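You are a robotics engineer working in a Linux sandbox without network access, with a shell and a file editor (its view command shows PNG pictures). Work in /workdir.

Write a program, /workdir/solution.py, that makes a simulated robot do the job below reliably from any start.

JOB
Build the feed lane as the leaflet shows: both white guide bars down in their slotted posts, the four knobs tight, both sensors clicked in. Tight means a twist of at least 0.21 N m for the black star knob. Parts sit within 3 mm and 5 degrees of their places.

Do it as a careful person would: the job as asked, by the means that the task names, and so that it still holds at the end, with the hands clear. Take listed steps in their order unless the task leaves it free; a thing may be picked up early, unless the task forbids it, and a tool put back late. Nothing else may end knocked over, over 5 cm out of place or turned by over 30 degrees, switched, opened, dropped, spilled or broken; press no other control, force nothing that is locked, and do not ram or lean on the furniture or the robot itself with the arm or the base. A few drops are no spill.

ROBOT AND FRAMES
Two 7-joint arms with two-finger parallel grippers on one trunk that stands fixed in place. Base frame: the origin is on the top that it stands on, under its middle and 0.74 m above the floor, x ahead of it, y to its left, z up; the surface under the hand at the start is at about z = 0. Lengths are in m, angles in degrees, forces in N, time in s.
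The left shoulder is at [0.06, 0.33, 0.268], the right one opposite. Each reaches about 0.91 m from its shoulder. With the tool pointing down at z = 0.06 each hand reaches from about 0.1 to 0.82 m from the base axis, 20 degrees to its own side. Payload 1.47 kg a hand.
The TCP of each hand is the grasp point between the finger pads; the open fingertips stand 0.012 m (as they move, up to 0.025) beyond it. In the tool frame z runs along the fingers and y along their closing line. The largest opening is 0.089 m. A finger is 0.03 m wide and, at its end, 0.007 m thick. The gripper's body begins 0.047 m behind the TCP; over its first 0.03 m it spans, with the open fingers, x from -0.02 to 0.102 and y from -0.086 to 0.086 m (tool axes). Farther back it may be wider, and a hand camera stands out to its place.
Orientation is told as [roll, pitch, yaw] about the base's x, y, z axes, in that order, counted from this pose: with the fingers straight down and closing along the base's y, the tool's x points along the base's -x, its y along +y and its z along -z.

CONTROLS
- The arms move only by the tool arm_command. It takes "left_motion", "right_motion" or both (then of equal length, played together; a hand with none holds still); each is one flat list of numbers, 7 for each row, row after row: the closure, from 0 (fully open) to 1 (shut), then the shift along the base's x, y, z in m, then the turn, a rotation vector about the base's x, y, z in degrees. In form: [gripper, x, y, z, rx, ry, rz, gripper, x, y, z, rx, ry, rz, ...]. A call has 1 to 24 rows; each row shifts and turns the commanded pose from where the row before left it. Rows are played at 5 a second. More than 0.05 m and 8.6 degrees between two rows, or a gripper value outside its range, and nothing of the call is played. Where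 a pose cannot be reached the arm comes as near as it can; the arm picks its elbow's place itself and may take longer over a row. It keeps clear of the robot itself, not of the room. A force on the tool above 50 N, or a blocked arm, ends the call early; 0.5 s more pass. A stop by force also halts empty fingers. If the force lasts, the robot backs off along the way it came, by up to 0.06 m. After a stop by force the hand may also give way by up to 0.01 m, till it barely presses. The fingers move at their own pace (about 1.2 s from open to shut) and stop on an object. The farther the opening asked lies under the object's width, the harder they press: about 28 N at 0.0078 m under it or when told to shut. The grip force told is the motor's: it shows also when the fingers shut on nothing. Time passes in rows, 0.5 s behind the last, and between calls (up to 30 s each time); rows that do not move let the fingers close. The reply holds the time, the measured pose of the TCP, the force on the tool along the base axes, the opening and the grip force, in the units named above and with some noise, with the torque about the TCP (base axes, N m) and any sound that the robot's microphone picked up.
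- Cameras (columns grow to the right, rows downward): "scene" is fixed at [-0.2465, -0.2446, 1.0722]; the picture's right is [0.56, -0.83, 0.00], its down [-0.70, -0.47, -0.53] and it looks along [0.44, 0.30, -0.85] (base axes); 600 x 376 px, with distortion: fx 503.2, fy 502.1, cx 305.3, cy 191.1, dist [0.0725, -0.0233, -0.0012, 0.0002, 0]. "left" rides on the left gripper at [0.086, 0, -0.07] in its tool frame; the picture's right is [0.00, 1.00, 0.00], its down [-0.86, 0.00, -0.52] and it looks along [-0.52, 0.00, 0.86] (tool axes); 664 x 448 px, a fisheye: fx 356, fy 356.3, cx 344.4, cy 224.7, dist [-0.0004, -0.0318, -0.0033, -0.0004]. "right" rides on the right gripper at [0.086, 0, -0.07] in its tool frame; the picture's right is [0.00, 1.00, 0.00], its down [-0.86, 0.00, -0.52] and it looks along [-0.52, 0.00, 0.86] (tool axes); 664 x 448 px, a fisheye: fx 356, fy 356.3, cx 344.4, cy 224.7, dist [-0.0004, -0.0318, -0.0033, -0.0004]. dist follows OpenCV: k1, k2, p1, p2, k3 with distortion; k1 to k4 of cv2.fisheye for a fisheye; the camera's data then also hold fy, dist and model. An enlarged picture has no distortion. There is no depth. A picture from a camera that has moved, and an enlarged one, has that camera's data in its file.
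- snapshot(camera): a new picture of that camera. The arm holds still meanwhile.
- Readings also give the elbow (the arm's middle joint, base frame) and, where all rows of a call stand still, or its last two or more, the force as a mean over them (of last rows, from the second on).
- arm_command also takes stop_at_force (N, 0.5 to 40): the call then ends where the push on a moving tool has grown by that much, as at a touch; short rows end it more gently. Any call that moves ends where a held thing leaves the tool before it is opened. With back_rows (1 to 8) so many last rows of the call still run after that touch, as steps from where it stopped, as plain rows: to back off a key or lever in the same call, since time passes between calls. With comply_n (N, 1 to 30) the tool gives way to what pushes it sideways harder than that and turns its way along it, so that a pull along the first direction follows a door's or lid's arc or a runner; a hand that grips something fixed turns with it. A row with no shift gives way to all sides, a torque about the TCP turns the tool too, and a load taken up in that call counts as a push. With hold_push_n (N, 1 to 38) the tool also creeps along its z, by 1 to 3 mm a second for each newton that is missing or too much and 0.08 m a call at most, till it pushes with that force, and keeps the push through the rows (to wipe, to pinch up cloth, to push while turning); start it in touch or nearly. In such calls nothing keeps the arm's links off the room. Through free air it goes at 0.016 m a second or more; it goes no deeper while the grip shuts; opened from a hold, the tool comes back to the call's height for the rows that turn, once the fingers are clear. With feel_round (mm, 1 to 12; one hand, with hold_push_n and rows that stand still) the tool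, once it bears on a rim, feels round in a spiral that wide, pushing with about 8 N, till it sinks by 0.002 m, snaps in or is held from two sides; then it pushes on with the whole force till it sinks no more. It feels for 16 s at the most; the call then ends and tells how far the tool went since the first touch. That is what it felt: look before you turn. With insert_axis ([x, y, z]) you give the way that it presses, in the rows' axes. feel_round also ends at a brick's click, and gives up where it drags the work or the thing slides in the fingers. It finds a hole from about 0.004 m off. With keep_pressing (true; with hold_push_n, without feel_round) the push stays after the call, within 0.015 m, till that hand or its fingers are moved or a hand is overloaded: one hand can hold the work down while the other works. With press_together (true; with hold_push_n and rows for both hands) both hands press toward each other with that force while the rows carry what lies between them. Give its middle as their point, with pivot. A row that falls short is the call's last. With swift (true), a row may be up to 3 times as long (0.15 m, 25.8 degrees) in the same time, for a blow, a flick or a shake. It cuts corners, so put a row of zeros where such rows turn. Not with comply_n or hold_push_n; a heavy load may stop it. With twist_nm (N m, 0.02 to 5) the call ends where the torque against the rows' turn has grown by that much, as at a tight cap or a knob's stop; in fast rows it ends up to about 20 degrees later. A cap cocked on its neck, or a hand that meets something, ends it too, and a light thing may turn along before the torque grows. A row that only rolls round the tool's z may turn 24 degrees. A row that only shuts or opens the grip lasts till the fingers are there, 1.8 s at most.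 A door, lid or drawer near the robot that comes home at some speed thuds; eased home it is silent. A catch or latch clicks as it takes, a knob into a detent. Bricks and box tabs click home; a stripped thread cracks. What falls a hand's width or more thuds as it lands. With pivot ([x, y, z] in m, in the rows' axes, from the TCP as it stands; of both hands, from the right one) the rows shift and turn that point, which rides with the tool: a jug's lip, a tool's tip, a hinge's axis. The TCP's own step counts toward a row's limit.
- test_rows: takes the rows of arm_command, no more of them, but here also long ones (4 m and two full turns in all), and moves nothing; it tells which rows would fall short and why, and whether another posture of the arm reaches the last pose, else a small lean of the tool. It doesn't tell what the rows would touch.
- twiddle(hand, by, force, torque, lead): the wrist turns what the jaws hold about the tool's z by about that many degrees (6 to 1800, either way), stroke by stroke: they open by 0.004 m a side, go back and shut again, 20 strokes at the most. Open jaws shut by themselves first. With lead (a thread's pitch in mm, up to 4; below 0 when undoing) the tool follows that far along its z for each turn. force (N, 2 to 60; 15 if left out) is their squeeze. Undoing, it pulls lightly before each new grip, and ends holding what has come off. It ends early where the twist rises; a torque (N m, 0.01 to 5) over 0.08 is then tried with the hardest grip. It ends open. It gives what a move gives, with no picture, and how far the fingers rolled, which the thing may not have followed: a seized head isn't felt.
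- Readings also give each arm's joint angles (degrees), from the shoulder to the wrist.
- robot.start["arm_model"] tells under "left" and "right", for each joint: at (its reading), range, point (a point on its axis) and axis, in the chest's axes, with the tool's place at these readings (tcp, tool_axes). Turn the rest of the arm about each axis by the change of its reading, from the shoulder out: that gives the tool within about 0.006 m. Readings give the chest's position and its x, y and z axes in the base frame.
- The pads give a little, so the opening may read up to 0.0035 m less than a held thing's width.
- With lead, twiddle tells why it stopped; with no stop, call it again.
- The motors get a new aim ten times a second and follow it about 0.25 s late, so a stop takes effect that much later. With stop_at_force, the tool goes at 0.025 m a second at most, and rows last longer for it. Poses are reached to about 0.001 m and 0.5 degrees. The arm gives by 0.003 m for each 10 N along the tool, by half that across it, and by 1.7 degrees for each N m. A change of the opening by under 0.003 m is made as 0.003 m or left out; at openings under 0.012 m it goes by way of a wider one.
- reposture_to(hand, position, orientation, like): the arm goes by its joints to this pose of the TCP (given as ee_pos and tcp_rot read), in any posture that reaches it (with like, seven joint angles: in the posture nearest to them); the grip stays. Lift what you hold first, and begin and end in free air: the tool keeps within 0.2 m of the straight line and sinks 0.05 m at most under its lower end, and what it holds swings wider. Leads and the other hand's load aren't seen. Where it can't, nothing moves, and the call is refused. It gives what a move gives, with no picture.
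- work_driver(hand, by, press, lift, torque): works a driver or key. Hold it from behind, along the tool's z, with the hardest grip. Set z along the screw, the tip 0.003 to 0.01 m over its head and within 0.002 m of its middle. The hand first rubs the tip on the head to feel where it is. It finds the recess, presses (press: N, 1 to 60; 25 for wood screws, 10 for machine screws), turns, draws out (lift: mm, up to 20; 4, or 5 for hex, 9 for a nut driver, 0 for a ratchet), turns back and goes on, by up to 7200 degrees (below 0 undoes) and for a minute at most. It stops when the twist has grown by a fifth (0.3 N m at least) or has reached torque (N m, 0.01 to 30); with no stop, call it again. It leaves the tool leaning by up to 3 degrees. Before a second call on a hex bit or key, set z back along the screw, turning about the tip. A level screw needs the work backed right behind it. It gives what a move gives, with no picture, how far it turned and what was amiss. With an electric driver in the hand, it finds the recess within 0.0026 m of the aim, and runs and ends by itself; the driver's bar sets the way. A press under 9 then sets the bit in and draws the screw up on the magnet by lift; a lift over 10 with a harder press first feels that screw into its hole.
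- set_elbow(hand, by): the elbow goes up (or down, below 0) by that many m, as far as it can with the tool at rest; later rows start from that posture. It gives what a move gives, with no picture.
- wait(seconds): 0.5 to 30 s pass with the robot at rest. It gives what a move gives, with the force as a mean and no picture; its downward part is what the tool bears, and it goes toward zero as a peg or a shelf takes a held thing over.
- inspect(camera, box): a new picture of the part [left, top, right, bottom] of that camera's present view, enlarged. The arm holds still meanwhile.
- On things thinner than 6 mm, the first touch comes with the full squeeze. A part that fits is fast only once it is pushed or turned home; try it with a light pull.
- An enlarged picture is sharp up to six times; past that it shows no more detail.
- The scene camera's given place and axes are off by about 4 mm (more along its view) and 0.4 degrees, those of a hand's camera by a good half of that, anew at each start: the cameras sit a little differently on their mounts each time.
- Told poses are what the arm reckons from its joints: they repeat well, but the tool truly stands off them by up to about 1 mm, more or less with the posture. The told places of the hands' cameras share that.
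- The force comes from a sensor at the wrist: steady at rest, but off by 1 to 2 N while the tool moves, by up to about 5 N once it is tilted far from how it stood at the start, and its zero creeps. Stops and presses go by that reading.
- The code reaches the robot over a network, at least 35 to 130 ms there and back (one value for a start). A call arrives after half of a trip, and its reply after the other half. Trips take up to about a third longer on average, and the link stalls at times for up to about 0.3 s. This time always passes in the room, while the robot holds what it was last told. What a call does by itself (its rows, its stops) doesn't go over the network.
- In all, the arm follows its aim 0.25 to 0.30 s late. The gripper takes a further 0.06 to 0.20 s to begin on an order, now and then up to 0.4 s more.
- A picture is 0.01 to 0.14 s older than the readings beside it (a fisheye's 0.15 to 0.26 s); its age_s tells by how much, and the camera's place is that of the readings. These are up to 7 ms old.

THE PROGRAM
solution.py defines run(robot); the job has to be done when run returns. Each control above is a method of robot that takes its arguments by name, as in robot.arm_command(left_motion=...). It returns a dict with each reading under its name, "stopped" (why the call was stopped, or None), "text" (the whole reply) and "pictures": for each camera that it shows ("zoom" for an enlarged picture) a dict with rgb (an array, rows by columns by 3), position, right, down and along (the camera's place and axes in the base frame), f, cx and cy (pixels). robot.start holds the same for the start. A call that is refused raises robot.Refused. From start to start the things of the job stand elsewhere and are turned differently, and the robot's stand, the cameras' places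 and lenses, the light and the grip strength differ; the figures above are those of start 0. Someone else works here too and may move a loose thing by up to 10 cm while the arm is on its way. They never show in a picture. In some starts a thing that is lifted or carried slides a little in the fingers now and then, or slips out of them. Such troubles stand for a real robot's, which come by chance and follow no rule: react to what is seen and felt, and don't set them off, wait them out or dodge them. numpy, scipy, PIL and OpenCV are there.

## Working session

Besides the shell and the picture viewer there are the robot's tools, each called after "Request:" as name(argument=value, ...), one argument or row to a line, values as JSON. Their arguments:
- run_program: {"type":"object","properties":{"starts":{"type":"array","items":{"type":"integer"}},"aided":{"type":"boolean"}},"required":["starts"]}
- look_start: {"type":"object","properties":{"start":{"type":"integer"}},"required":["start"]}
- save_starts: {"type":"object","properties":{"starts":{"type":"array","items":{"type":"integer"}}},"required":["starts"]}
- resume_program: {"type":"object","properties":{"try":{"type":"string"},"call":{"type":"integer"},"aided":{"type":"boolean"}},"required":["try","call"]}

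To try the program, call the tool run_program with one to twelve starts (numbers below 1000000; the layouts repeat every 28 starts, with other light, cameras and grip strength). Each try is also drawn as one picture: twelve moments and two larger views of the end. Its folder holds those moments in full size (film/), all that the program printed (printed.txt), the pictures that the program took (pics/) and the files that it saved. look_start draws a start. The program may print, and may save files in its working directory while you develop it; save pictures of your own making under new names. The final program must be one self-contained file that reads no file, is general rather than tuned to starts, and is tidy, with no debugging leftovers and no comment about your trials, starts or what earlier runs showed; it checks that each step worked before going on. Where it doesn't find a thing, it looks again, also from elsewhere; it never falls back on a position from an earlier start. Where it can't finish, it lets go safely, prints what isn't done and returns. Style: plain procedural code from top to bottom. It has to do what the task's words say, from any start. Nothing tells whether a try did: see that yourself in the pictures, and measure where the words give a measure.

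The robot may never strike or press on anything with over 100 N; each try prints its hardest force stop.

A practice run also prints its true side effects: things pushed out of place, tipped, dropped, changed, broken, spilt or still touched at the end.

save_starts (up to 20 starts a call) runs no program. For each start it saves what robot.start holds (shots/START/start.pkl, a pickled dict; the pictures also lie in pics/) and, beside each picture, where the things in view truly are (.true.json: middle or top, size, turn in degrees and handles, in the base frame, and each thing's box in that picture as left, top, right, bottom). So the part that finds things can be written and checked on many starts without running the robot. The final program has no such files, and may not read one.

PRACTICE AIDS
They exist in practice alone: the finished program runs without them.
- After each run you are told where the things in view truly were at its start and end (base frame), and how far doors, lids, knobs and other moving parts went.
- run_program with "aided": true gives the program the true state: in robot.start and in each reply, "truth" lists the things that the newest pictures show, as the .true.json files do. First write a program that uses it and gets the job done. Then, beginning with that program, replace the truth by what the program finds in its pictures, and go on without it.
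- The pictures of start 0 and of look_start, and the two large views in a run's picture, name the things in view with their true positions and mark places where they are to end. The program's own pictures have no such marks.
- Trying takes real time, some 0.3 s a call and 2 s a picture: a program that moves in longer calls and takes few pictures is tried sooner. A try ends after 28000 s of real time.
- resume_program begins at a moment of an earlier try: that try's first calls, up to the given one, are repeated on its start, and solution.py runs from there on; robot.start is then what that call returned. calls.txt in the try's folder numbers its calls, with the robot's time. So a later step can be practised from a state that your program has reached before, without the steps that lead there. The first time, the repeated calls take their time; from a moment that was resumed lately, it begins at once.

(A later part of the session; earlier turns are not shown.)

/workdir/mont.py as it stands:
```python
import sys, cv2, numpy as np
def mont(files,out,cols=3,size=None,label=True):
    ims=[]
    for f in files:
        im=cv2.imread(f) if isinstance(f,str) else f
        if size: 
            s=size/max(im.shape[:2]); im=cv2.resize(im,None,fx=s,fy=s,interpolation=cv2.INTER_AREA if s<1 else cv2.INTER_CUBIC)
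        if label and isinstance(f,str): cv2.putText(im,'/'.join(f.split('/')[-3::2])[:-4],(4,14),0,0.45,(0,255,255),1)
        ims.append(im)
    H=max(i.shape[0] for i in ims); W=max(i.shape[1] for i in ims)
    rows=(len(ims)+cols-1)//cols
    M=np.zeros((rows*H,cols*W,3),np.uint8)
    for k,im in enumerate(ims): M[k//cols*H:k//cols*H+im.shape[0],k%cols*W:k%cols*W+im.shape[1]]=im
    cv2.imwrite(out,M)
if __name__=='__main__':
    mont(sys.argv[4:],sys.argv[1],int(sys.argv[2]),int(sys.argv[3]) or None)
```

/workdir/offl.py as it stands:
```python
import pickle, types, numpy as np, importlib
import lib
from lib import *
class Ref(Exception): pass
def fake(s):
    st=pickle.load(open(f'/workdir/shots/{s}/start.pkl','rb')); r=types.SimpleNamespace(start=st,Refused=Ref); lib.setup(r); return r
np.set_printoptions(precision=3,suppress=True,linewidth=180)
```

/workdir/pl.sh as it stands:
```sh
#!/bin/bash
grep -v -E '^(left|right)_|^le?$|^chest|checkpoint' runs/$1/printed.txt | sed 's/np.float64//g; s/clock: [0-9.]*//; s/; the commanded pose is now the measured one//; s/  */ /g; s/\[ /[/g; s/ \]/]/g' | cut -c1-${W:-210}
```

```bash
cd /workdir; cat src/h_plan.py src/i_work.py
```

```text
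# ------------------------------------------------------------------ planning grasps

CLEAR_HEIGHT = LAYER + 0.03
# For each kind: the turns about its z at which the fingers close on it, its width there,
# and where the fingertips go (along the tool's x, and up) when they come from above.
GRIPS = {"strip": ((0, 180), 0.018, (0.04, -0.002)), "block": ((90, 270), 0.0216, (0, 0.013)),
         "post": ((0, 180), 0.034, (0, 0.022)), "bar": ((0, 180), 0.0216, (0, 0.013)),
         "bridge": ((90, 270), 0.044, (0, -0.004)), "knob": (range(0, 360, 60), 0.029, (0, -0.004)),
         "sensor": (range(0, 360, 30), 0.021, (0, 0.005))}
SYMMETRIES = {"post": (0,), "knob": range(0, 360, 30), "sensor": range(0, 360, 30)}


def seats(kind):
    """Where the parts of a kind belong, in the plate's frame."""
    middle = POCKET_FLOOR + SHAPES[kind].half[2]
    post_top = POCKET_FLOOR + 2 * SHAPES["post"].half[2]
    bridge_top = post_top + 2 * SHAPES["bridge"].half[2]
    return {"strip": [flat(x, 0, middle, 90) for x in (-0.02, 0.02)],
            "block": [flat(0, -0.165, middle, 90)],
            "post": [flat(x, y, middle, -90 * np.sign(y)) for x, y in CORNERS * (0.052, 0.159)],
            "bar": [flat(x, 0, PLATE_TOP + SHAPES["bar"].half[2], 90) for x in (0.052, -0.052)],
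            "bridge": [flat(0, y, (post_top + bridge_top) / 2, 90) for y in (-0.166, 0.166)],
            "knob": [flat(x, y, bridge_top + SHAPES["knob"].half[2]) for x, y in STUDS],
            "sensor": [flat(0, y, bridge_top + 0.003) for y in (-0.166, 0.166)]}[kind]


def tilted_tool(tips, tilt, width):
    """The tool with its fingertips at a point, closing along y and tilted about that line."""
    return pose(tips, (0, tilt, 0)) @ DOWN @ pose((0, 0, -tip_reach(width)))


def seat_grasps(kind):
    """Ways to hold a part while it is fitted, as poses of the tool in the part's frame."""
    turns, width, (along, height) = GRIPS[kind]
    found = []
    for tilt in {"knob": (0,), "sensor": (0, 45, -45, 55, -55)}.get(kind, (0, 15, -15)):
        if kind == "sensor":        # the pads stay off the flange
            tips = (0, 0, height - 0.001 * bool(tilt) + 0.0077 * abs(np.tan(np.radians(tilt))))
        else:                       # the pads' lower corner stays at one height
            tips = (-along, 0, height + 0.0135 * abs(np.sin(np.radians(tilt))))
        found += [SimpleNamespace(tool=flat(yaw=turn) @ tilted_tool(tips, tilt, width), width=width, cost=0) for turn in turns]
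    return found


def bench_grasps(part):
    """Ways to hold a thing, however it rests, for moving it about the bench."""
    half, found = SHAPES[part.kind].half, []
    round_about_z = part.kind in ("knob", "sensor") and abs(part.pose[2, 2]) > 0.9
    for T in [part.pose @ flat(yaw=turn) for turn in (range(0, 180, 60) if round_about_z else (0,))]:
        top = T[2, 3] + np.abs(T[2, :3]) @ half
        for axis in (1,) if round_about_z else range(3):
            width = 2 * half[axis]
            if width > 0.07 or abs(T[2, axis]) > 0.3 or (part.kind, axis) == ("post", 0) and abs(T[2, 2]) > 0.9:
                continue
            heading = np.degrees(np.arctan2(T[1, axis], T[0, axis]))
            for turn, tilt, aside in product((90, -90), range(-60, 61, 15), (0, 0.007, -0.007)):
                lean = np.sin(np.radians(tilt))
                tips = (aside - 0.008 * lean, 0, max(top - 0.03, 0.0025) + 0.0135 * abs(lean))
                tool = inv(part.pose) @ flat(*T[:2, 3], 0, heading + turn) @ tilted_tool(tips, tilt, width)
                if (box_gaps(carry(tool, HOUSING[:, :3]), [(pose(), half)]) - HOUSING[:, 3]).min() > 0.004:
                    found.append(SimpleNamespace(tool=tool, width=width, cost=100 * abs(aside) + 20 * width))
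    return found


def slant_of(T):
    return np.degrees(np.arccos(np.clip(-T[2, 2], -1, 1)))


def backed(T, distance):
    return T @ pose((0, 0, -distance))


def cleared(T, spheres):
    """T raised until the spheres, given in its frame, are over everything on the bench."""
    return raised(T, max(CLEAR_HEIGHT - (carry(T, spheres[:, :3])[:, 2] - spheres[:, 3]).min(), 0.002))


def hand_room(poses, gripper, boxes):
    """The least gap that the hand keeps on its way through the poses; it may skim the bench."""
    steps = [poses[0]] + [T for A, B in zip(poses, poses[1:]) for T in between(A, B, 0.012, 5)]
    middles, radii = np.array([carry(T, gripper[:, :3]) for T in steps]), gripper[:, 3]
    columns = np.vstack([cell.mast] + [arm.spheres[arm.links == 0] for arm in cell.arms.values()])
    return min((box_gaps(middles, boxes) - radii).min(), 10 * (middles[..., 2] - radii).min(),
               sphere_gap(middles, radii, columns[:, :3], columns[:, 3]).min() - SELF_ROOM)


def strain(hand, move):
    """Grows as a move comes too near to the shoulder or to the end of the arm's reach."""
    distances = norm([carry(T, (0, 0, -0.247)) - cell.arms[hand].points[0] for T in move.poses], axis=1)
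    return np.inf if distances.max() > 0.72 else \
        30 * max(distances.max() - 0.6, 0.25 - distances.min(), 0) + distances.mean()


def near_boxes(part, T):
    return [(B, half) for B, half in obstacles(part) if box_gaps(T[None, :3, 3], [(B, half + (0, 0, 1))])[0] < 0.4]


def pick_move(part, grasp, T):
    """How the hand comes to a part at pose T and leaves with it; None if it has no room."""
    tool = T @ grasp.tool
    if slant_of(tool) > 62:
        return None
    load, boxes = load_spheres(part.kind, inv(grasp.tool)), near_boxes(part, tool)
    if hand_room([tool], hand_spheres(grasp.width + 0.008), boxes) < 0.0015:
        return None
    for spare, back in product((0.018, 0.012, 0.008), (0.04, 0.11)):
        gripper, out = hand_spheres(grasp.width + spare), backed(tool, back)
        start, lifts = cleared(out, gripper), [raised(tool, 0.01), raised(out, 0.01), cleared(out, np.vstack([gripper, load]))]
        room = hand_room([start, out, tool], gripper, boxes)
        if room > (0.0015 if spare < 0.01 else 0.004) and \
                (slant_of(tool) < 5 or hand_room(lifts, load, boxes) > 0.001):
            look = start @ pose((max(load[:, 0].max() - 0.07, 0), 0, 0))
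            return SimpleNamespace(poses=[look, start, out, tool, *lifts], tool=tool, gap=grasp.width + spare, grasp=grasp,
                                   boxes=boxes, ways={}, cost=grasp.cost + slant_cost(tool) - 200 * min(room, 0.012) - 50 * spare)
    return None


def place_move(part, grasp, T):
    """How the hand sets a part down at pose T and leaves it; None if it has no room."""
    tool = T @ grasp.tool
    if slant_of(tool) > 62:
        return None
    gripper, boxes = hand_spheres(grasp.width + 0.008), near_boxes(part, tool)
    start = cleared(tool, np.vstack([gripper, load_spheres(part.kind, inv(grasp.tool))]))
    poses = [start, tool, backed(tool, 0.04), cleared(backed(tool, 0.04), gripper)]
    room = hand_room(poses, gripper, boxes)
    return None if room < 0.001 else SimpleNamespace(poses=poses, tool=tool, gap=grasp.width + 0.008, goal=T, boxes=boxes,
                                                     ways={}, cost=slant_cost(tool) - 100 * min(room, 0.012))


def slant_cost(tool):
    return slant_of(tool) / 15 + (slant_of(tool) / 30) ** 2


def postures_of(hand, move, near=None):
    if hand not in move.ways:
        move.ways[hand] = plan_moves(hand, move.poses, hand_spheres(move.gap), move.boxes, near, hand_room=0.0005)
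    return move.ways[hand]


def picks_of(part, grasps, T):
    """The hands and moves that can take a part from pose T, the easiest first."""
    moves = [move for move in (pick_move(part, grasp, T) for grasp in grasps) if move]
    options = [(move.cost + strain(hand, move), hand, move) for move in moves for hand in HANDS]
    return sorted((option for option in options if np.isfinite(option[0])), key=lambda option: option[0])


def turned_copies(kind, T):
    return [T @ flat(yaw=turn) for turn in SYMMETRIES.get(kind, (0, 180))]


def plan_transfer(part, picks, goals, tries=30):
    """The easiest of the picks after which the same hand can set the part down at one of the goals."""
    options = []
    for cost, hand, pick in picks:
        for place in (place_move(part, pick.grasp, goal) for goal in goals):
            if place and np.isfinite(strain(hand, place)):
                options.append((cost + place.cost + strain(hand, place) + apart(pick.tool, place.tool)[1] / 200, hand, pick, place))
    for _, hand, pick, place in sorted(options, key=lambda option: option[0]):
        if tries > 0 and pick.ways.get(hand, True) is not None:
            tries -= 1
            way = postures_of(hand, pick)
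            if way is not None and postures_of(hand, place, way[-1]) is not None:
                return SimpleNamespace(hand=hand, grasp=pick.grasp, way=way, goals=goals)
    return None


def plan_fitting(part, T, seat, tries=30):
    return plan_transfer(part, picks_of(part, seat_grasps(part.kind), T), turned_copies(part.kind, seat), tries)


def free_spots(part, target):
    """Places on free bench, those between the arms and toward the target first."""
    xs, ys = np.arange(0.13, cell.wall_x - 0.14, 0.015), cell.plate[1, 3] + np.arange(-0.54, 0.55, 0.015)
    points = np.stack(np.meshgrid(xs, ys, [0.005]), axis=-1).reshape(-1, 3)
    room = box_gaps(points, obstacles(part)) - np.sort(SHAPES[part.kind].half)[1 - (part.kind == "bar")]
    columns = np.array([(0.03, 0, 0)] + [arm.points[0] * (1, 1, 0) for arm in cell.arms.values()])
    crowding = np.maximum(0.2 - norm(points[:, None] - columns, axis=2).min(axis=1), 0)
    cost = np.abs(points[:, 1] - target[1] / 3) + 0.3 * np.abs(points[:, 0] - 0.3) + 2 * crowding - 5 * np.minimum(room, 0.07)
    chosen = []
    for k in np.argsort(cost):
        if room[k] > 0.02 and all(norm(points[k, :2] - c) > 0.08 for c in chosen):
            chosen.append(points[k, :2])
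    return chosen[:10]


def resting_poses(part, spot):
    """Poses at a spot on the bench: upright, and as the part rests now if that is otherwise."""
    half, up = SHAPES[part.kind].half, np.argmax(np.abs(part.pose[2, :3]))
    level = Rotation.align_vectors([np.sign(part.pose[2, up]) * np.array([0, 0, 1])], [part.pose[:3, up]])[0]
    rests = [flat(z=half[2])]
    if part.pose[2, 2] < 0.9:
        rests.append(nudged(part.pose, (0, 0, half[up]) - part.pose[:3, 3], level.as_rotvec(degrees=True)))
    poses = [flat(*spot, 0, yaw) @ rest for rest in rests for yaw in (0, 90, 180, 270, 45, 135, 225, 315)]
    return [T for T in poses if room_for(part.kind, T, obstacles(part)) > 0.018]


def reachable_picks(part):
    """A few different picks that can be made of a part as it rests."""
    picks, counts = [], {}
    for option in picks_of(part, seat_grasps(part.kind) + bench_grasps(part), part.pose)[:120]:
        _, hand, move = option
        sort = hand, part.pose[2, 2] < 0.9 and move.grasp.tool[2, 2] < -0.4
        if counts.get(sort, 0) < 2 and postures_of(hand, move) is not None:
            counts[sort] = counts.get(sort, 0) + 1
            picks.append(option)
    return picks


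def plan_relay(part, seat):
    """A transfer to a place on the bench from which the part can then go to its seat."""
    picks = reachable_picks(part)
    for spot in free_spots(part, seat[:3, 3]) if picks else ():
        for T in resting_poses(part, spot):
            plan = plan_transfer(part, picks, [T], 4)
            if plan and plan_fitting(part, T, seat, 4):
                return plan
    return None


# ------------------------------------------------------------------ picking and placing

# How far above its seat a part can first meet what it goes on or into.
ENTRY = {"strip": 0.004, "block": 0.004, "post": 0.133, "bar": 0.101, "bridge": 0.028, "knob": 0.016, "sensor": 0.024}


def corners_of(kind, T):
    return carry(T, BOX_CORNERS * SHAPES[kind].half)


def feel_toward(hand, T, push=4, step=0.004):
    """A straight move that ends at a touch; tells whether it did."""
    return bool(play(hand, rows_through(hand, [T], step, 2) + still(hand), stop_at_force=push))


def locate(part, pictures, slack):
    """Corrects a loose part's pose from close pictures; raises Trouble if it is not there any more."""
    spread = np.array(rest_spread(part.kind, slack))
    spread[2] = 0.001
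    if part.kind == "sensor":
        spread[3:5] = 2 if part.pose[2, 2] < 0.9 else 0.5
    fit = refit(SHAPES[part.kind], part.pose, pictures, known_things(part), spread, 40)
    log("locate", part.kind, (fit.pose[:3, 3] - part.pose[:3, 3]) * 1000, turn_between(part.pose, fit.pose), fit.support, fit.doubt[:3] * 1000)  # dbg
    keep(pictures, "locate", part.kind, fit.pose)  # dbg
    if fit.support < max(0.75 * BELIEF[part.kind][1], 0.2):
        forget(part)
        raise Trouble(f"the {part.kind} is not where it was seen")
    part.pose = fit.pose


def pick(part, plan):
    hand, grasp = plan.hand, plan.grasp
    go_to(hand, plan.way)
    set_gap(hand, FULL_GAP)
    picture = snapshot(hand)
    try:
        locate(part, [picture], 0.003)
    finally:
        notice(picture)
    move = pick_move(part, grasp, part.pose)
    if not move:
        raise Trouble(f"there is no room round the {part.kind}")
    start, out, tool, *lifts = move.poses[1:]
    cell.closure[hand] = 1 - move.gap / FULL_GAP
    glide(hand, start, raised(out, 0.025))
    locate(part, [enlargement(hand, corners_of(part.kind, part.pose))], 0.001)
    back = apart(out, tool)[0]
    tool = part.pose @ grasp.tool
    glide(hand, backed(tool, back))
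    if feel_toward(hand, tool, 5, 0.005):
        glide(hand, out, start)
        forget(part)
        raise Trouble(f"the fingers met something on the way to the {part.kind}")
    offset = carry(inv(tcp(hand)), tool[:3, 3])
    set_gap(hand, grasp.width - 0.01)
    play(hand, still(hand, 2))
    log("grip", finger_gap(hand), offset * 1000, force(hand))  # dbg
    if not -0.004 < finger_gap(hand) - grasp.width < 0.003:
        set_gap(hand, move.gap)
        glide(hand, out, start)
        forget(part)
        raise Trouble(f"the fingers did not close on the {part.kind} as expected")
    part.grip, part.grasp, cell.held[hand] = pose(offset * (1, 0, 1)) @ inv(grasp.tool), grasp, part
    shift = tcp(hand) @ inv(move.tool)
    glide(hand, shift @ lifts[0], step=0.005)
    glide(hand, shift @ lifts[1], shift @ lifts[2], step=0.02)
    log("lifted", finger_gap(hand), force(hand))  # dbg


def measure_grip(hand, pictures):
    """Corrects the pose of the held part in the fingers."""
    part = cell.held[hand]
    form, things, tool = SHAPES[part.kind], known_things(part), tcp(hand)
    fits = [refit(form, tool @ part.grip, pictures, things, spread, starts, tool) for spread, starts in
            (((0.001, 0.0005, 0.001, 0.3, 1, 0.3), 24), ((0.005, 0.0005, 0.005, 0.3, 6, 0.3), 100))]
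    fit = fits[1] if fits[1].support > fits[0].support + 0.05 else fits[0]
    change = inv(tool) @ fit.pose @ inv(part.grip)
    log("in hand", change[:3, 3] * 1000, turn_between(np.eye(4), change), [round(f.support, 2) for f in fits], fit.doubt[:3] * 1000, fit.doubt[3:])  # dbg
    keep(pictures, "grip", part.kind, fit.pose)  # dbg
    part.grip = inv(tool) @ fit.pose
    return fit.support


def measure_plate(pictures, near):
    """The shift that takes the plate as it is known to the plate as these pictures show it."""
    fit = refit(PLATE, cell.plate, pictures, known_things()[1:], (0.001, 0.001, 0.001, 0.1, 0.1, 0.2), 40, pose(near))
    shift = fit.pose @ inv(cell.plate)
    log("plate", (carry(shift, near) - near) * 1000, turn_between(np.eye(4), shift), fit.support, fit.doubt[:3] * 1000, fit.doubt[3:])  # dbg
    keep(pictures, "plate", "plate", fit.pose)  # dbg
    return shift if fit.support > 0.25 else np.eye(4)


def aim_at(hand, goal):
    """The tool pose that puts the held part at the goal, measured from where the hand hovers."""
    part = cell.held[hand]
    entry = carry(goal, (0, 0, ENTRY[part.kind] - SHAPES[part.kind].half[2]))
    region = np.vstack([corners_of(part.kind, place_of(part)), entry + 0.03 * BOX_CORNERS[:4] * (1, 1, 0)])
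    pictures = [snapshot(hand), enlargement(hand, region)]
    measure_grip(hand, pictures)
    return measure_plate(pictures, entry) @ goal @ inv(part.grip)


def let_go(hand, move):
    part = cell.held[hand]
    part.pose = place_of(part)
    set_gap(hand, move.gap)
    cell.held[hand] = None
    away = backed(tcp(hand), 0.04)
    glide(hand, away, step=0.01)
    glide(hand, raised(away, move.poses[3][2, 3] - away[2, 3]))


def bring(hand, goals):
    """Carries the held part over one of the goals, and tells the move that sets it down there."""
    part = cell.held[hand]
    grasp = SimpleNamespace(tool=inv(part.grip), width=part.grasp.width)
    moves = [move for move in (place_move(part, grasp, goal) for goal in goals) if move]
    for move in sorted(moves, key=lambda m: m.cost + strain(hand, m) + apart(tcp(hand), m.tool)[1] / 200):
        way = postures_of(hand, move)
        if way is not None:
            go_to(hand, way)
            return move
    raise Trouble(f"the {part.kind} cannot be brought to its place")


def set_down(hand, goals):
    move = bring(hand, goals)
    glide(hand, raised(move.tool, 0.025))
    measure_grip(hand, [snapshot(hand)])
    tool = move.goal @ inv(cell.held[hand].grip)
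    glide(hand, raised(tool, 0.008))
    feel_toward(hand, raised(tool, -0.004), 3, 0.002)
    let_go(hand, move)


def fit_in(hand, goals, seat):
    part = cell.held[hand]
    move = bring(hand, goals)
    entry = ENTRY[part.kind]
    for attempt in range(3):
        glide(hand, raised(move.goal @ inv(part.grip), entry + 0.025))
        tool = aim_at(hand, move.goal)
        glide(hand, raised(tool, entry + 0.005), step=0.01)
        log("landing", (tcp(hand)[:3, 3] - raised(tool, entry + 0.005)[:3, 3]) * 1000, turn_between(tool, tcp(hand)))  # dbg
        touched = feel_toward(hand, raised(tool, entry - 0.008), 4, 0.002)
        if not touched and entry > 0.008:
            touched = feel_toward(hand, raised(tool, -0.004), 6, 0.004)
        height = tcp(hand)[2, 3] - tool[2, 3]
        log("sank", part.kind, touched, height * 1000, force(hand), cell.reply["text"][:200])  # dbg
        if height < 0.002 or part.kind in ("knob", "sensor"):
            break
        stopped = play(hand, still(hand, 2), hold_push_n=10, feel_round=4, insert_axis=[0, 0, -1])
        height = tcp(hand)[2, 3] - tool[2, 3]
        log("felt", stopped, (tcp(hand)[:3, 3] - tool[:3, 3]) * 1000, cell.reply["text"][:400])  # dbg
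        if height < entry - 0.002 and height > 0.002:
            feel_toward(hand, raised(tcp(hand), -height - 0.004), 6, 0.004)
            height = tcp(hand)[2, 3] - tool[2, 3]
            log("sank on", height * 1000)  # dbg
        if height < 0.002:
            break
        glide(hand, raised(tcp(hand), entry + 0.01 - height), step=0.008)
    else:
        raise Trouble(f"the {part.kind} does not go in")
    if part.kind == "knob":
        for _ in range(5):
            stopped = call("twiddle", hand=hand, by=1800, force=20, torque=0.35, lead=1.25)
            cell.aim[hand] = tcp(hand)
            log("twiddle", stopped, (tcp(hand)[:3, 3] - tool[:3, 3]) * 1000, cell.reply["text"][:600])  # dbg
            if stopped:
                break
    if part.kind == "sensor":
        stopped = play(hand, still(hand, 2), hold_push_n=25, feel_round=3, insert_axis=[0, 0, -1])
        log("pressed", stopped, (tcp(hand)[:3, 3] - tool[:3, 3]) * 1000, cell.reply["text"][:600])  # dbg
    let_go(hand, move)
    part.pose, part.seat = move.goal, seat
    keep([snapshot(hand)], "after", part.kind, part.pose)  # dbg


def fit_next(kind):
    """Brings one more part of a kind to its seat, or nearer to it."""
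    survey([kind])
    taken = [part.seat for part in cell.parts if part.kind == kind]
    places = [(n, cell.plate @ T) for n, T in enumerate(seats(kind)) if n not in taken]
    places.sort(key=lambda place: place[1][1, 3])
    parts = sorted(loose(kind), key=lambda part: part.pose[1, 3])
    pairs = list(zip(parts, places)) + [(part, place) for part in parts for place in places]
    for part, (seat, T) in pairs:
        plan = plan_fitting(part, part.pose, T)
        if plan:
            log("plan", kind, plan.hand, part.pose[:3, 3], seat, slant_of(part.pose @ plan.grasp.tool))  # dbg
            pick(part, plan)
            return fit_in(plan.hand, plan.goals, seat)
    for part, (seat, T) in pairs:
        plan = plan_relay(part, T)
        if plan:
            log("relay", kind, plan.hand, part.pose[:3, 3], plan.goals[0][:3, 3], slant_of(part.pose @ plan.grasp.tool))  # dbg
            pick(part, plan)
            return set_down(plan.hand, plan.goals)
    raise Trouble(f"no {kind} can be reached")


ORDER = ("strip", "block", "post", "bar", "bridge", "knob", "sensor")


def to_do(kind):
    return COUNTS[kind] - sum(part.kind == kind and part.seat is not None for part in cell.parts)


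def setup(robot):
    cell.robot, cell.reply, cell.rng, cell.parts = robot, robot.start, np.random.default_rng(0), []
    cell.arms = {hand: build_arm(hand) for hand in HANDS}
    cell.mast = np.vstack([beads(*c) for c in MAST_CAPSULES])
    cell.closure = {hand: 0.0 for hand in HANDS}
    cell.held = {hand: None for hand in HANDS}
    cell.aim = {hand: tcp(hand) for hand in HANDS}
    cell.mount = {hand: np.eye(4) for hand in HANDS}
    cell.lens = {hand: read_picture(hand, robot.start["pictures"][hand]) for hand in HANDS}
    # Until the plate is found, the leaflet and the walls are taken to be as near as they can be.
    cell.fixed = [box((0.44, -2, 0), (0.7, 2, 0.3))]
    cell.bench = np.array([(-0.1, -0.9), (0.66, 0.9)])
    cell.wall_x, cell.wall_y = 0.66, min(-0.48, (present_spheres("right")[0] @ (0, 1, 0, -1)).min() - 0.02)


def build():
    for kind in ORDER:
        for _ in range(4 * COUNTS[kind] + 4):
            if to_do(kind):
                checkpoint()  # dbg
                try:
                    fit_next(kind)
                except Trouble as trouble:
                    print(trouble)
                    if any(cell.held.values()):
                        raise
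        if to_do(kind):
            raise Trouble(f"not every {kind} is in its place")


def run(robot):
    setup(robot)
    find_plate()
    calibrate()
    survey(COUNTS)
    build()
```

```bash
cd /workdir; cat kv.py devp.py; ls runs layouts shots
```

```text
from devp import *
import glob, sys
def kload(f):
    k=pickle.load(open(f,'rb'))
    for p in k['pics']:
        p.rgb=cv2.imdecode(p.rgb,1).astype(np.float32); p.fingers=[(FINGER,T) for T in p.fingers]
    return k
def kthings(k,skip=None): return [(PLATE,k['plate'])]+[(SHAPES[p['kind']],p['pose']) for p in k['parts'] if not (skip and p['held'])]
def kview(run,n,which=-1,scale=1,gain=1.3):
    fs=sorted(glob.glob(f'runs/{run}/k_{n:04d}_*.pkl')); ks=[kload(f) for f in fs]; p=ks[0]['pics'][which]
    things=[(SHAPES[q['kind']],q['pose']) for q in ks[-1]['parts'] if norm(q['pose'][:3,3]-ks[0]['T'][:3,3])>0.02 or len(ks)>1 and not q['held']]
    im=cv2.resize(np.clip(p.rgb*gain,0,255).astype(np.uint8),None,fx=scale,fy=scale,interpolation=cv2.INTER_CUBIC)
    for k in ks:
        th=things+[(SHAPES[j['kind']],j['T']) for j in ks if j is not k]
        pts,_=visible_edges(p,SHAPES[k['kind']],k['T'],th)
        for u,v in (project(p,carry(k['T'],pts))+0.5)*scale-0.5: cv2.circle(im,(int(round(u*16)),int(round(v*16))),10,(0,255,255) if k['kind']=='plate' else (255,0,255),-1,cv2.LINE_AA,4)
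    cv2.putText(im,f'{run} {n} {ks[0]["tag"]}',(5,20),0,0.6,(255,255,0),1)
    return im
if __name__=='__main__':
    fake(0); ims=[]
    for a in sys.argv[2:]:
        n,w=(a.split(':')+['-1'])[:2]; ims.append(kview(sys.argv[1],int(n),int(w)))
    print([i.shape for i in ims]); show(ims,'m1.png',int(os.environ.get('COLS',3)))
from offl import *
import dev, json, os
NOM=np.eye(4); NOM[:3,0]=(0,1,0); NOM[:3,1]=(-0.8572,0,-0.515); NOM[:3,2]=(-0.515,0,0.8572); NOM[:3,3]=(0.0866,0,-0.0698)
def fpic(path,hand='right',gap=0.0888,robot=False):
    d=dev.load(path); p=lib.read_picture(hand,d)
    if not robot:
        tool=p.pose@inv(NOM); g=hand_spheres(gap); p.spheres=np.c_[carry(tool,g[:,:3]),g[:,3]]
    return p
def draw(p,items,things=(),scale=1,gain=1.0):
    im=cv2.resize(np.clip(p.rgb*gain,0,255).astype(np.uint8),None,fx=scale,fy=scale,interpolation=cv2.INTER_CUBIC)
    for form,T in items:
        pts,_=visible_edges(p,form,T,things)
        for u,v in (project(p,carry(T,pts))+0.5)*scale-0.5:
            cv2.circle(im,(int(round(u*16)),int(round(v*16))),8,(0,255,255),-1,cv2.LINE_AA,4)
    return im
def yaw_of(T): return np.degrees(np.arctan2(T[1,0],T[0,0]))
def data(run):
    d=pickle.load(open(f'/workdir/runs/{run}/data.pkl','rb'))
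    for p in d['pics']:
        p.rgb=p.rgb.astype(np.float32); p.fingers=[(FINGER,T) for T in p.fingers]
    return d
from mont import mont
def show(ims,name='m1.png',cols=3,size=None): mont([np.ascontiguousarray(np.clip(i,0,255).astype(np.uint8)[:,:,::-1]) for i in ims],'/workdir/pics/'+name,cols,size)
RUNS={s:('012' if s in (0,6) else '013')+f'_start{s}' for s in range(14)}
def vis_idx(picture,form,T,things=()):
    eye=picture.pose[:3,3]; pts=pts_of(picture,form,T); px=project(picture,carry(T,pts))
    keep=((px>4)&(px<np.array(picture.rgb.shape[1::-1])-5)).all(axis=1); pl=carry(T,pts[keep])
    keep[keep]=~(behind_spheres(pl,eye,picture.spheres)|hidden(pl,eye,[(form,T),*things,*picture.fingers])); return keep
def pts_of(picture,form,T):
    e=form.edges; return e[:,:3]+e[:,6:7]*unit(np.cross(e[:,3:6],carry(inv(T),picture.pose[:3,3])-e[:,:3]))
def lin(make,dims,names,picture,place,v,spread,width,things=()):
    """normal equations rows for own values and dims"""
    form=make(dims); T=place(v,picture); k=vis_idx(picture,form,T,things)
    if k.sum()<5: return None
    P=pts_of(picture,form,T)[k]; px=project(picture,carry(T,P)); tg=project(picture,carry(T,P+form.edges[k,3:6]))-px; n=unit(tg)@[[0,1],[-1,0]]
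    g=norm(carry(T,P)-picture.pose[:3,3],axis=1)/picture.f[0]
    J=[((project(picture,carry(place(v+d,picture),P))-px)*n).sum(1)*100*g for d in 0.01*np.diag(spread)]
    for nm in names:
        f2=make({**dims,nm:dims[nm]+1e-6})
        if len(f2.edges)!=len(form.edges): f2=make({**dims,nm:dims[nm]-1e-6}); sg=-1
        else: sg=1
        J.append(sg*((project(picture,carry(T,pts_of(picture,f2,T)[k]))-px)*n).sum(1)*1000*g)
    wh,st=edge_candidates(picture,px,n,int(3*width/np.median(g))+4); wh=wh*g[:,None]
    w=np.maximum(width,0.7*g)[:,None]; m=st*np.exp(-.5*(wh/w)**2); sh=m/(m.sum(1,keepdims=True)+.25)*np.minimum(norm(tg,axis=1)/5,1)[:,None]*0.1/w**2
    J=np.array(J).T; return (J.T*sh.sum(1))@J, (sh*wh).sum(1)@J
def caldata(s):
    d=data(RUNS[s]); M=pickle.load(open('/workdir/mounts.pkl','rb'))[s]; d['plate']=M['plate']
    for p in d['pics']: p.pose=p.pose@M[p.hand]
    return d
def tpose(t):
    T=flat(*t['centre'],t['yaw'])
    if t['tilt']>45: T=T@pose(turn=(0,t['tilt'],0))
    return T
layouts:
0.pkl
1.pkl
10.pkl
11.pkl
12.pkl
13.pkl
2.pkl
3.pkl
4.pkl
5.pkl
6.pkl
7.pkl
8.pkl
9.pkl

runs:
002_start1
003_start0
004_start0
005_start0
006_start0
007_start4
008_start4
009_start4
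010_start4
011_start4
012_start0
012_start6
013_start1
013_start10
013_start11
013_start12
013_start13
013_start2
013_start3
013_start4
013_start5
013_start7
013_start8
013_start9
014_start1
014_start11
014_start5

shots:
0
1
10
11
12
13
2
3
4
5
6
7
8
9
```

View /workdir/start0/pics/000_scene.png

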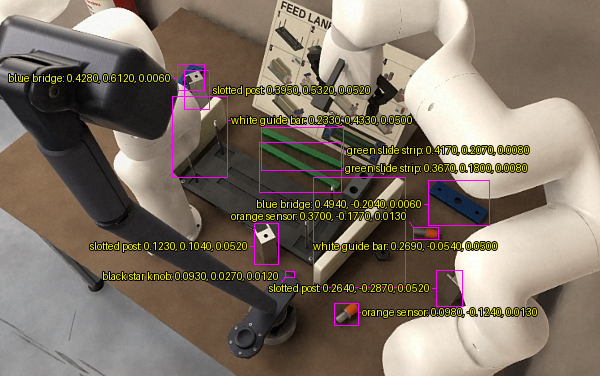

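```bash
cd /workdir; ./pl.sh 014_start1 | head -150; ls runs/014_start1 | head -80
```

```text
[20 28s] mount left [-2.28 1.21 1.] [0.286 -0.149 0.] 4
[41 63s] mount right [-0.1 0.24 1.91] [0.285 -0.15 0.] 4
[50 81s] new bar [0.371 0.128 0.049] 0.567 0.778
[50 81s] new strip [0.399 -0.145 0.008] 0.896 0.779
[50 81s] new strip [0.478 -0.056 0.008] 0.909 0.692
[56 89s] new bridge [0.387 0.208 0.006] 0.892 0.643
[56 89s] new block [0.436 0.278 0.027] 0.89 0.687
[56 89s] new post [0.486 0.339 0.052] 0.758 0.682
[59 92s] new knob [0.194 0.209 0.012] 0.742 0.514
[65 97s] new post [0.124 0.23 0.052] 0.73 0.574
[68 100s] new knob [0.095 -0.03 0.012] 0.771 0.387
[72 106s] new bridge [0.512 -0.477 0.006] 0.619 0.556
[72 106s] new post [0.295 -0.507 0.052] 0.727 0.388
[72 106s] new sensor [0.274 -0.592 0.013] 1.071 0.396
[72 106s] new knob [0.174 -0.462 0.012] 0.767 0.471
[76 112s] new bar [0.426 -0.391 0.049] 0.824 0.728
[76 112s] new sensor [0.461 -0.303 0.013] 0.983 0.28
[76 112s] new knob [0.385 -0.582 0.012] 0.748 0.475
[162 227s] new post [0.029 -0.448 0.052] 0.693 0.699
[177 244s] plan strip right [0.399 -0.145 0.008] 0 0.024
[181 251s] locate strip [-0.087 -1.308 -0.488] [-0.003 0. 0.092] 0.828 [0.134 0.357 0.782]
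[183 253s] locate strip [0.427 0.095 0.334] [-0.217 0.025 0.09] 0.759 [0.052 0.091 0.342]
[187 259s] grip 0.018 [0.04 0.035 -0.663] [-0.94 -0.63 -0.32]
[189 263s] lifted 0.018 [-0.6 -1. -0.9]
[193 267s] in hand [-0.376 -0.131 0.12] [0.011 0.35 0.108] [(0.63), (0.63)] [0.068 0.085 0.249] [0.293 0.11 0.035]
[193 267s] plate [-0.452 0.028 0.912] [-0.033 -0.117 0.06] 0.667 [0.096 0.102 0.106] [0.055 0.076 0.056]
[194 268s] landing [-0.316 -0.346 0.155] [0.083 -0.072 -0.115]
[195 271s] sank strip True -1.84 [-0.9 -1.1 0.1] 
[199 275s] plan strip right [0.478 -0.056 0.008] 1 0.052
[203 283s] locate strip [0.234 -0.742 -0.542] [-0.009 0.001 0.085] 0.843 [0.133 0.348 0.778]
[205 285s] locate strip [-0.333 1.267 -0.634] [0.368 -0.046 0.127] 0.7 [0.054 0.094 0.345]
[209 292s] grip 0.018 [-0.182 -0.139 0.004] [-0.12 -0.81 -0.18]
[211 296s] lifted 0.018 [-0.6 -0.9 -1.4]
[215 300s] in hand [-0.369 -0.665 1.473] [0.062 0.861 0.119] [(0.58), (0.55)] [0.097 0.089 0.324] [0.294 0.243 0.034]
[215 300s] plate [-0.189 0.223 0.364] [-0.031 0.101 0.066] 0.528 [0.101 0.098 0.112] [0.058 0.079 0.055]
[216 301s] landing [0.353 0.036 -0.058] [-0.131 -0.063 -0.132]
[217 304s] sank strip True -3.16 [-0.5 -0.6 -0.3] 
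[221 308s] relay block left [0.436 0.278 0.027] [0.445 -0.105 0.027] 0.006
[225 317s] locate block [0.849 -1.311 -0.05] [0.006 -0.011 -0.268] 0.797 [0.386 0.197 0.88]
[227 319s] locate block [0.288 0.37 0.269] [0.07 -0.257 0.129] 0.607 [0.117 0.057 0.246]
[231 325s] grip 0.022 [-0.055 -0.165 -0.375] [0.35 -0.34 0.31]
[233 329s] lifted 0.022 [0.8 0.1 -0.8]
[238 340s] in hand [1.302 0.025 0.216] [0.591 0.017 -0.038] [(0.65), (0.65)] [0.238 0.142 0.289] [0.219 0.207 0.255]
[243 347s] plan block right [0.445 -0.105 0.027] 0 0.084
[248 357s] locate block [-1.184 0.694 -0.093] [-0.03 0.001 -0.229] 0.814 [0.191 0.382 0.876]
[250 359s] locate block [0.743 -0.291 0.663] [-0.162 -0.034 0.049] 0.623 [0.054 0.119 0.243]
[254 365s] grip 0.022 [-0.426 -0.034 -0.323] [-0.55 -0.99 -0.13]
[256 369s] lifted 0.022 [-0.1 -0.8 -0.9]
[260 373s] in hand [0.235 -0.826 0.105] [0.252 0.054 0.053] [(0.61), (0.61)] [0.189 0.072 0.15] [0.116 0.212 0.142]
[260 373s] plate [-0.297 0.699 0.037] [-0.051 0.141 0.01] 0.628 [0.1 0.07 0.154] [0.039 0.05 0.056]
[261 374s] landing [-0.352 -0.011 -0.095] [0.303 0.006 -0.012]
[262 376s] sank block True -0.595 [-0.1 -1.5 0.2] 
[266 380s] plan post right [0.295 -0.507 0.052] 0 0.022
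[269 384s] locate post [1.45 1.81 -0.58] [-0.04 0.02 -1.75] 0.747 [0.305 0.2 0.697]
[271 386s] locate post [-0.828 -0.494 0.103] [-0.133 -0.124 0.06] 0.599 [0.095 0.057 0.214]
[275 392s] grip 0.034 [-0.211 0.287 0.114] [-0.31 -1.73 0.1]
[277 396s] lifted 0.034 [0.1 -0.8 -3.1]
[285 404s] in hand [-0.48 -0.83 4.29] [-0.027 -0.621 -0.116] [(0.63), (0.63)] [0.146 0.044 0.139] [0.07 0.088 0.155]
[285 404s] plate [0.246 -0.717 0.372] [0.055 0.023 0.07] 0.674 [0.201 0.211 0.391] [0.061 0.077 0.071]
[286 406s] landing [-0.199 0.091 -0.093] [0.066 0.004 -0.002]
[288 409s] sank post True 116.01 [-0.1 -1.3 -2.1] 
[289 419s] felt None [1.1 0.69 35.71] 
[290 421s] sank on 3.71
[294 427s] in hand [-0.539 0.074 0.252] [0.084 0.125 -0.052] [(0.62), (0.62)] [0.15 0.047 0.14] [0.067 0.087 0.157]
[294 427s] plate [0.325 -0.159 -0.059] [-0.079 0.007 0.02] 0.636 [0.21 0.223 0.391] [0.062 0.08 0.07]
[295 428s] landing [-0.159 -0.261 0.079] [0.076 0.037 0.099]
[297 432s] sank post True 116.08 [-0.3 -1.2 -2.6] 
[298 442s] felt None [-0.06 0.64 35.88] 
[299 444s] sank on -0.621
[303 449s] plan post right [0.029 -0.448 0.052] 1 14.97
[307 454s] locate post [0.547 0.008 -0.417] [0.002 0.022 0.194] 0.714 [0.435 0.234 0.634]
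[309 456s] locate post [-0.474 0.487 -0.291] [0.036 0.206 -0.112] 0.687 [0.116 0.066 0.171]
[313 462s] grip 0.034 [0.072 -1.025 0.046] [0.41 -1.74 -0.05]
[315 467s] lifted 0.034 [-0.1 -1.2 -3.]
[323 474s] in hand [-0.507 -0.566 -0.843] [0.358 -0.147 -0.024] [(0.56), (0.56)] [0.175 0.063 0.136] [0.108 0.107 0.167]
[323 474s] plate [-0.053 -0.369 0.093] [0.008 0.042 0.034] 0.63 [0.136 0.264 0.443] [0.072 0.065 0.078]
[324 476s] landing [0.238 0.023 0.402] [-0.261 -0.202 -0.1]
[325 478s] sank post True 131.5 [-0.5 -1.2 -2.9] 
lef
[326 488s] felt None [-0.06 1.32 51.5] 
[327 492s] sank on -0.698
[331 498s] plan post right [0.124 0.23 0.052] 3 15.01
[337 509s] locate post [-0.3 -1.62 -0.44] [-0.033 -0.028 0.642] 0.64 [0.462 0.171 0.64]
[339 511s] locate post [-0.633 -0.056 0.199] [-0.097 -0.112 0.457] 0.603 [0.134 0.051 0.181]
[343 517s] grip 0.034 [0.806 0.275 -0.254] [-0.24 -1.54 -0.07]
[345 521s] lifted 0.034 [-0.3 -1.4 -3.5]
[349 526s] in hand [0.084 0.061 -0.296] [-0.651 0.051 0.24] [(0.58), (0.58)] [0.17 0.063 0.138] [0.106 0.106 0.18]
[349 526s] plate [-0.277 0.568 0.339] [-0.034 -0.024 0.083] 0.532 [0.152 0.274 0.428] [0.081 0.067 0.072]
[350 527s] landing [0.105 -0.054 -0.12] [0.184 0.01 -0.177]
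[351 529s] sank post True 131.48 [0.2 -1.8 -3.5] 
[352 542s] felt None [0.51 -0.55 50.98] 
[353 545s] sank on -1.22
[357 550s] plan post left [0.486 0.339 0.052] 2 0.009
[361 557s] locate post [0.589 -0.985 -0.482] [-0.079 -0.052 -0.861] 0.682 [0.251 0.278 0.706]
[363 558s] locate post [1.286 -0.186 0.331] [0.067 -0.089 0.002] 0.753 [0.07 0.079 0.205]
[367 564s] grip 0.034 [0.128 0.033 0.343] [-0.67 -0.8 0.57]
[369 569s] lifted 0.034 [1. 0.1 -2.5]
[374 574s] in hand [0.53 0.632 -0.243] [0.541 0.375 0.049] [(0.54), (0.54)] [0.151 0.053 0.143] [0.069 0.092 0.172]
[374 574s] plate [0.701 1.099 0.021] [0.027 0.032 0.] 0.539 [0.174 0.238 0.404] [0.082 0.069 0.079]
[375 576s] landing [0.313 -0.482 0.067] [-0.052 0.108 0.004]
[378 585s] sank post True 17.07 [0.6 -1.1 -2.2] 
 <379 arm_command stopped: stopped in row 2 (left hand): it sank and bears again, or is held from two sides>
[379 594s] felt stopped in row 2 (left hand): it sank and bears again, or is held from two sides [-0.287 -0.982 -1.433] 
[383 598s] plan bar right [0.426 -0.391 0.049] 1 0.346
[387 606s] locate bar [-1.382 -0.652 -0.605] [0.003 0.015 -0.028] 0.753 [0.263 0.194 0.621]
[389 609s] locate bar [-0.679 0.18 1.062] [-0.004 0.137 0.003] 0.885 [0.804 0.17 0.331]
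[393 615s] grip 0.022 [-0.202 -0.046 -0.061] [-0.31 -1.03 0.13]
[395 619s] lifted 0.022 [-0.1 -1.3 -7.9]
[401 626s] in hand [-0.023 -0.895 0.547] [-0.053 -0.137 0.192] [(0.76), (0.76)] [1. 0.062 0.207] [0.299 0.197 0.038]
[401 626s] plate [-0.114 -0.299 0.499] [-0.062 -0.038 0.002] 0.621 [0.243 0.358 0.496] [0.092 0.095 0.072]
[402 627s] landing [0.232 -0.199 -0.455] [-0.101 0.09 0.157]
[405 636s] sank bar True -0.755 [-0.4 -1.6 -5.9] 
lef
[409 640s] plan bar right [0.371 0.128 0.049] 0 0.175
[413 649s] locate bar [-3.47 -2.41 -0.64] [-0.007 0.1 0.045] 0.803 [0.3 0.196 0.616]
[415 651s] locate bar [-0.666 -0.027 0.584] [-0.021 0.134 0.012] 0.882 [0.795 0.203 0.335]
[419 657s] grip 0.022 [0.107 0.152 0.12] [0.25 -0.9 0.29]
[421 661s] lifted 0.022 [-0.1 -1.2 -7.5]
[426 669s] in hand [-0.04 -0.69 3.03] [-0.041 -0.21 0.001] [(0.78), (0.52)] [1. 0.061 0.212] [0.299 0.197 0.036]
[426 669s] plate [0.031 -0.449 0.093] [-0.01 0.001 0.025] 0.487 [0.902 0.548 0.824] [0.097 0.099 0.189]
[427 671s] landing [-0.008 -0.051 0.384] [0.22 0.04 -0.174]
[430 680s] sank bar True -0.216 [-0.8 -1. -7.1] 
lef
[434 684s] plan bridge right [0.512 -0.477 0.006] 0 0.029
[438 691s] locate bridge [0.76 2.72 -0.31] [0.005 -0.007 0.845] 0.79 [0.194 0.153 0.615]
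[440 694s] locate bridge [0.195 -0.657 0.929] [-0.018 0.007 0.111] 0.738 [0.049 0.04 0.133]
[444 700s] grip 0.044 [-0.259 0.037 0.119] [-0.16 -1.93 0.32]
[446 704s] lifted 0.044 [-0.6 -1.3 -1.9]
[451 708s] in hand [-0.073 -0.775 0.055] [0.077 -0.036 0.194] [(0.68), (0.68)] [0.052 0.084 0.097] [0.239 0.086 0.051]
[451 708s] plate [-0.182 -0.009 -0.122] [-0.021 0.005 -0.022] 0.607 [0.265 0.307 0.437] [0.085 0.097 0.061]
[452 710s] landing [0.44 -0.399 0.105] [0.198 -0.069 -0.121]
[454 713s] sank bridge True 11.01 [-0.3 -1. -1.9] 
lef
 <455 arm_command stopped: stopped in row 2 (right hand): it sank and bears again, or is held from two sides>
[455 718s] felt stopped in row 2 (right hand): it sank and bears again, or is held from two sides [0.44 1.001 -1.295] 
[459 722s] plan bridge left [0.387 0.208 0.006] 1 0.009
[464 733s] locate bridge [1.41 -1.73 -0.69] [-0.002 -0.017 -0.126] 0.83 [0.213 0.131 0.619]
[466 735s] locate bridge [0.294 0.424 1.016] [-0.04 -0.243 0.044] 0.704 [0.053 0.033 0.135]
[470 741s] grip 0.044 [-0.522 -0.011 -0.198] [0.48 0.34 1.34]
[472 746s] lifted 0.044 [0.7 0.3 -1.5]
[476 748s] in hand [-0.081 0.887 -0.003] [-0.04 -0.035 0.019] [(0.66), (0.66)] [0.053 0.085 0.099] [0.248 0.091 0.052]
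[476 748s] plate [0.409 0.451 1.078] [0.013 -0.012 -0.052] 0.588 [0.264 0.307 0.431] [0.087 0.097 0.062]
[477 750s] landing [-0.334 0.252 0.181] [-0.073 -0.223 -0.115]
[479 754s] sank bridge False -2.12 [0.8 0.7 1.7] 
[483 759s] plan knob right [0.385 -0.582 0.012] 0 0.002
[486 764s] locate knob [1.66 0.49 -0.01] [-0. -0.002 0.517] 0.353 [0.28 0.37 0.951]
[488 766s] locate knob [0.102 1.184 0.439] [-0.03 0.01 2.44] 0.2 [0.132 0.2 0.367]
[492 772s] grip 0.031 [0.577 -0.138 -0.52] [0.03 -1.52 0.69]
[494 776s] lifted 0.031 [0.4 -1.6 -0.2]
[499 780s] in hand [0.66 -0.932 -0.417] [0.153 -0.198 -0.117] [(0.19), (0.21)] [0.343 0.083 0.349] [0.27 0.477 0.289]
calls.txt
film
film.png
k_0181_locate.pkl
k_0183_locate.pkl
k_0193_grip.pkl
k_0193_plate.pkl
k_0199_after.pkl
k_0203_locate.pkl
k_0205_locate.pkl
k_0215_grip.pkl
k_0215_plate.pkl
k_0221_after.pkl
k_0225_locate.pkl
k_0227_locate.pkl
k_0238_grip.pkl
k_0248_locate.pkl
k_0250_locate.pkl
k_0260_grip.pkl
k_0260_plate.pkl
k_0266_after.pkl
k_0269_locate.pkl
k_0271_locate.pkl
k_0285_grip.pkl
k_0285_plate.pkl
k_0294_grip.pkl
k_0294_plate.pkl
k_0303_after.pkl
k_0307_locate.pkl
k_0309_locate.pkl
k_0323_grip.pkl
k_0323_plate.pkl
k_0331_after.pkl
k_0337_locate.pkl
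k_0339_locate.pkl
k_0349_grip.pkl
k_0349_plate.pkl
k_0357_after.pkl
k_0361_locate.pkl
k_0363_locate.pkl
k_0374_grip.pkl
k_0374_plate.pkl
k_0383_after.pkl
k_0387_locate.pkl
k_0389_locate.pkl
k_0401_grip.pkl
k_0401_plate.pkl
k_0409_after.pkl
k_0413_locate.pkl
k_0415_locate.pkl
k_0426_grip.pkl
k_0426_plate.pkl
k_0434_after.pkl
k_0438_locate.pkl
k_0440_locate.pkl
k_0451_grip.pkl
k_0451_plate.pkl
k_0459_after.pkl
k_0464_locate.pkl
k_0466_locate.pkl
k_0476_grip.pkl
k_0476_plate.pkl
k_0483_after.pkl
k_0486_locate.pkl
k_0488_locate.pkl
k_0499_grip.pkl
k_0499_plate.pkl
k_0509_after.pkl
k_0518_locate.pkl
k_0520_locate.pkl
pics
printed.txt
solution.py
state_177.b64
state_199.b64
state_221.b64
state_243.b64
state_266.b64
state_303.b64
state_331.b64
```

```bash
cd /workdir; ./pl.sh 014_start1 | tail -n +151; ls pics | head -50; tail -40 runs/014_start1/calls.txt | cut -c1-260
```

```text
[499 780s] plate [0.11 -0.016 -0.023] [-0.028 0.065 -0.036] 0.596 [0.114 0.168 0.306] [0.061 0.051 0.052]
[500 782s] landing [0.191 0.163 -0.266] [0.276 -0.099 0.104]
[502 786s] sank knob True 7.23 [-0.4 -1.3 0.4] 
left
[503 850s] twiddle None [0.79 -1.14 3.33] 
[504 914s] twiddle None [-0.409 -0.837 -0.366] 
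 <505 twiddle stopped: the twist at the wrist rose to the torque asked for>
[505 950s] twiddle the twist at the wrist rose to the torque asked for [1.49 -1.54 -1.77] 
[509 954s] plan knob right [0.174 -0.462 0.012] 1 0.001
[518 966s] locate knob [1.043 0.75 0.211] [-0. 0. -2.49] 0.364 [0.273 0.364 0.95]
[520 968s] locate knob [-0.097 0.262 1.093] [0. 0.04 -9.17] 0.5 [0.09 0.166 0.284]
[524 975s] grip 0.028 [0.26 -0.115 -0.234] [0.14 -1.52 0.49]
[526 979s] lifted 0.028 [-0.3 -1.5 -0.2]
reposture_to was refused: it found no way there; nothing moved
Traceback (most recent call last):
 File "solution.py", line 503, in go_to
 travel(hand, way[0])
 ~~~~~~^^^^^^^^^^^^^^
 File "solution.py", line 466, in travel
 reposture(hand, posture)
 ~~~~~~~~~^^^^^^^^^^^^^^^
 File "solution.py", line 451, in reposture
 stopped = call("reposture_to", hand=hand, position=T[:3, 3].tolist(), orientation=angles.tolist(),
 File "solution.py", line 302, in call
 raise Trouble(f"{control} was refused: {refusal}") from None
<run_path>.Trouble: reposture_to was refused: it found no way there; nothing moved
[528 981s] end 1067 s real 43 s cpu
leaf0.png
leaf1.png
m.png
m1.png
m2.png
m3.png
o1.png
scenes_a.png
488 766.2 s inspect
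489 767.3 s arm_command
490 769.9 s arm_command
491 771.3 s arm_command
492 772.3 s arm_command
493 773.5 s arm_command
494 776.5 s arm_command
495 778.1 s reposture_to
496 779.4 s reposture_to
497 780.4 s arm_command
498 780.5 s snapshot
499 780.5 s inspect
500 782.2 s arm_command
501 784.4 s arm_command
502 785.6 s arm_command
503 849.9 s twiddle
504 914.2 s twiddle
505 950.3 s twiddle
506 951.4 s arm_command
507 953.1 s arm_command
508 954.1 s arm_command
509 954.2 s snapshot
510 956.8 s reposture_to
511 958.7 s reposture_to
512 960.6 s reposture_to
513 962.0 s reposture_to
514 962.8 s reposture_to
515 963.6 s reposture_to
516 964.7 s reposture_to
517 966.3 s arm_command
518 966.4 s snapshot
519 968.5 s arm_command
520 968.6 s inspect
521 969.8 s arm_command
522 972.4 s arm_command
523 974.4 s arm_command
524 975.4 s arm_command
525 976.6 s arm_command
526 979.4 s arm_command
527 981.2 s reposture_to
```

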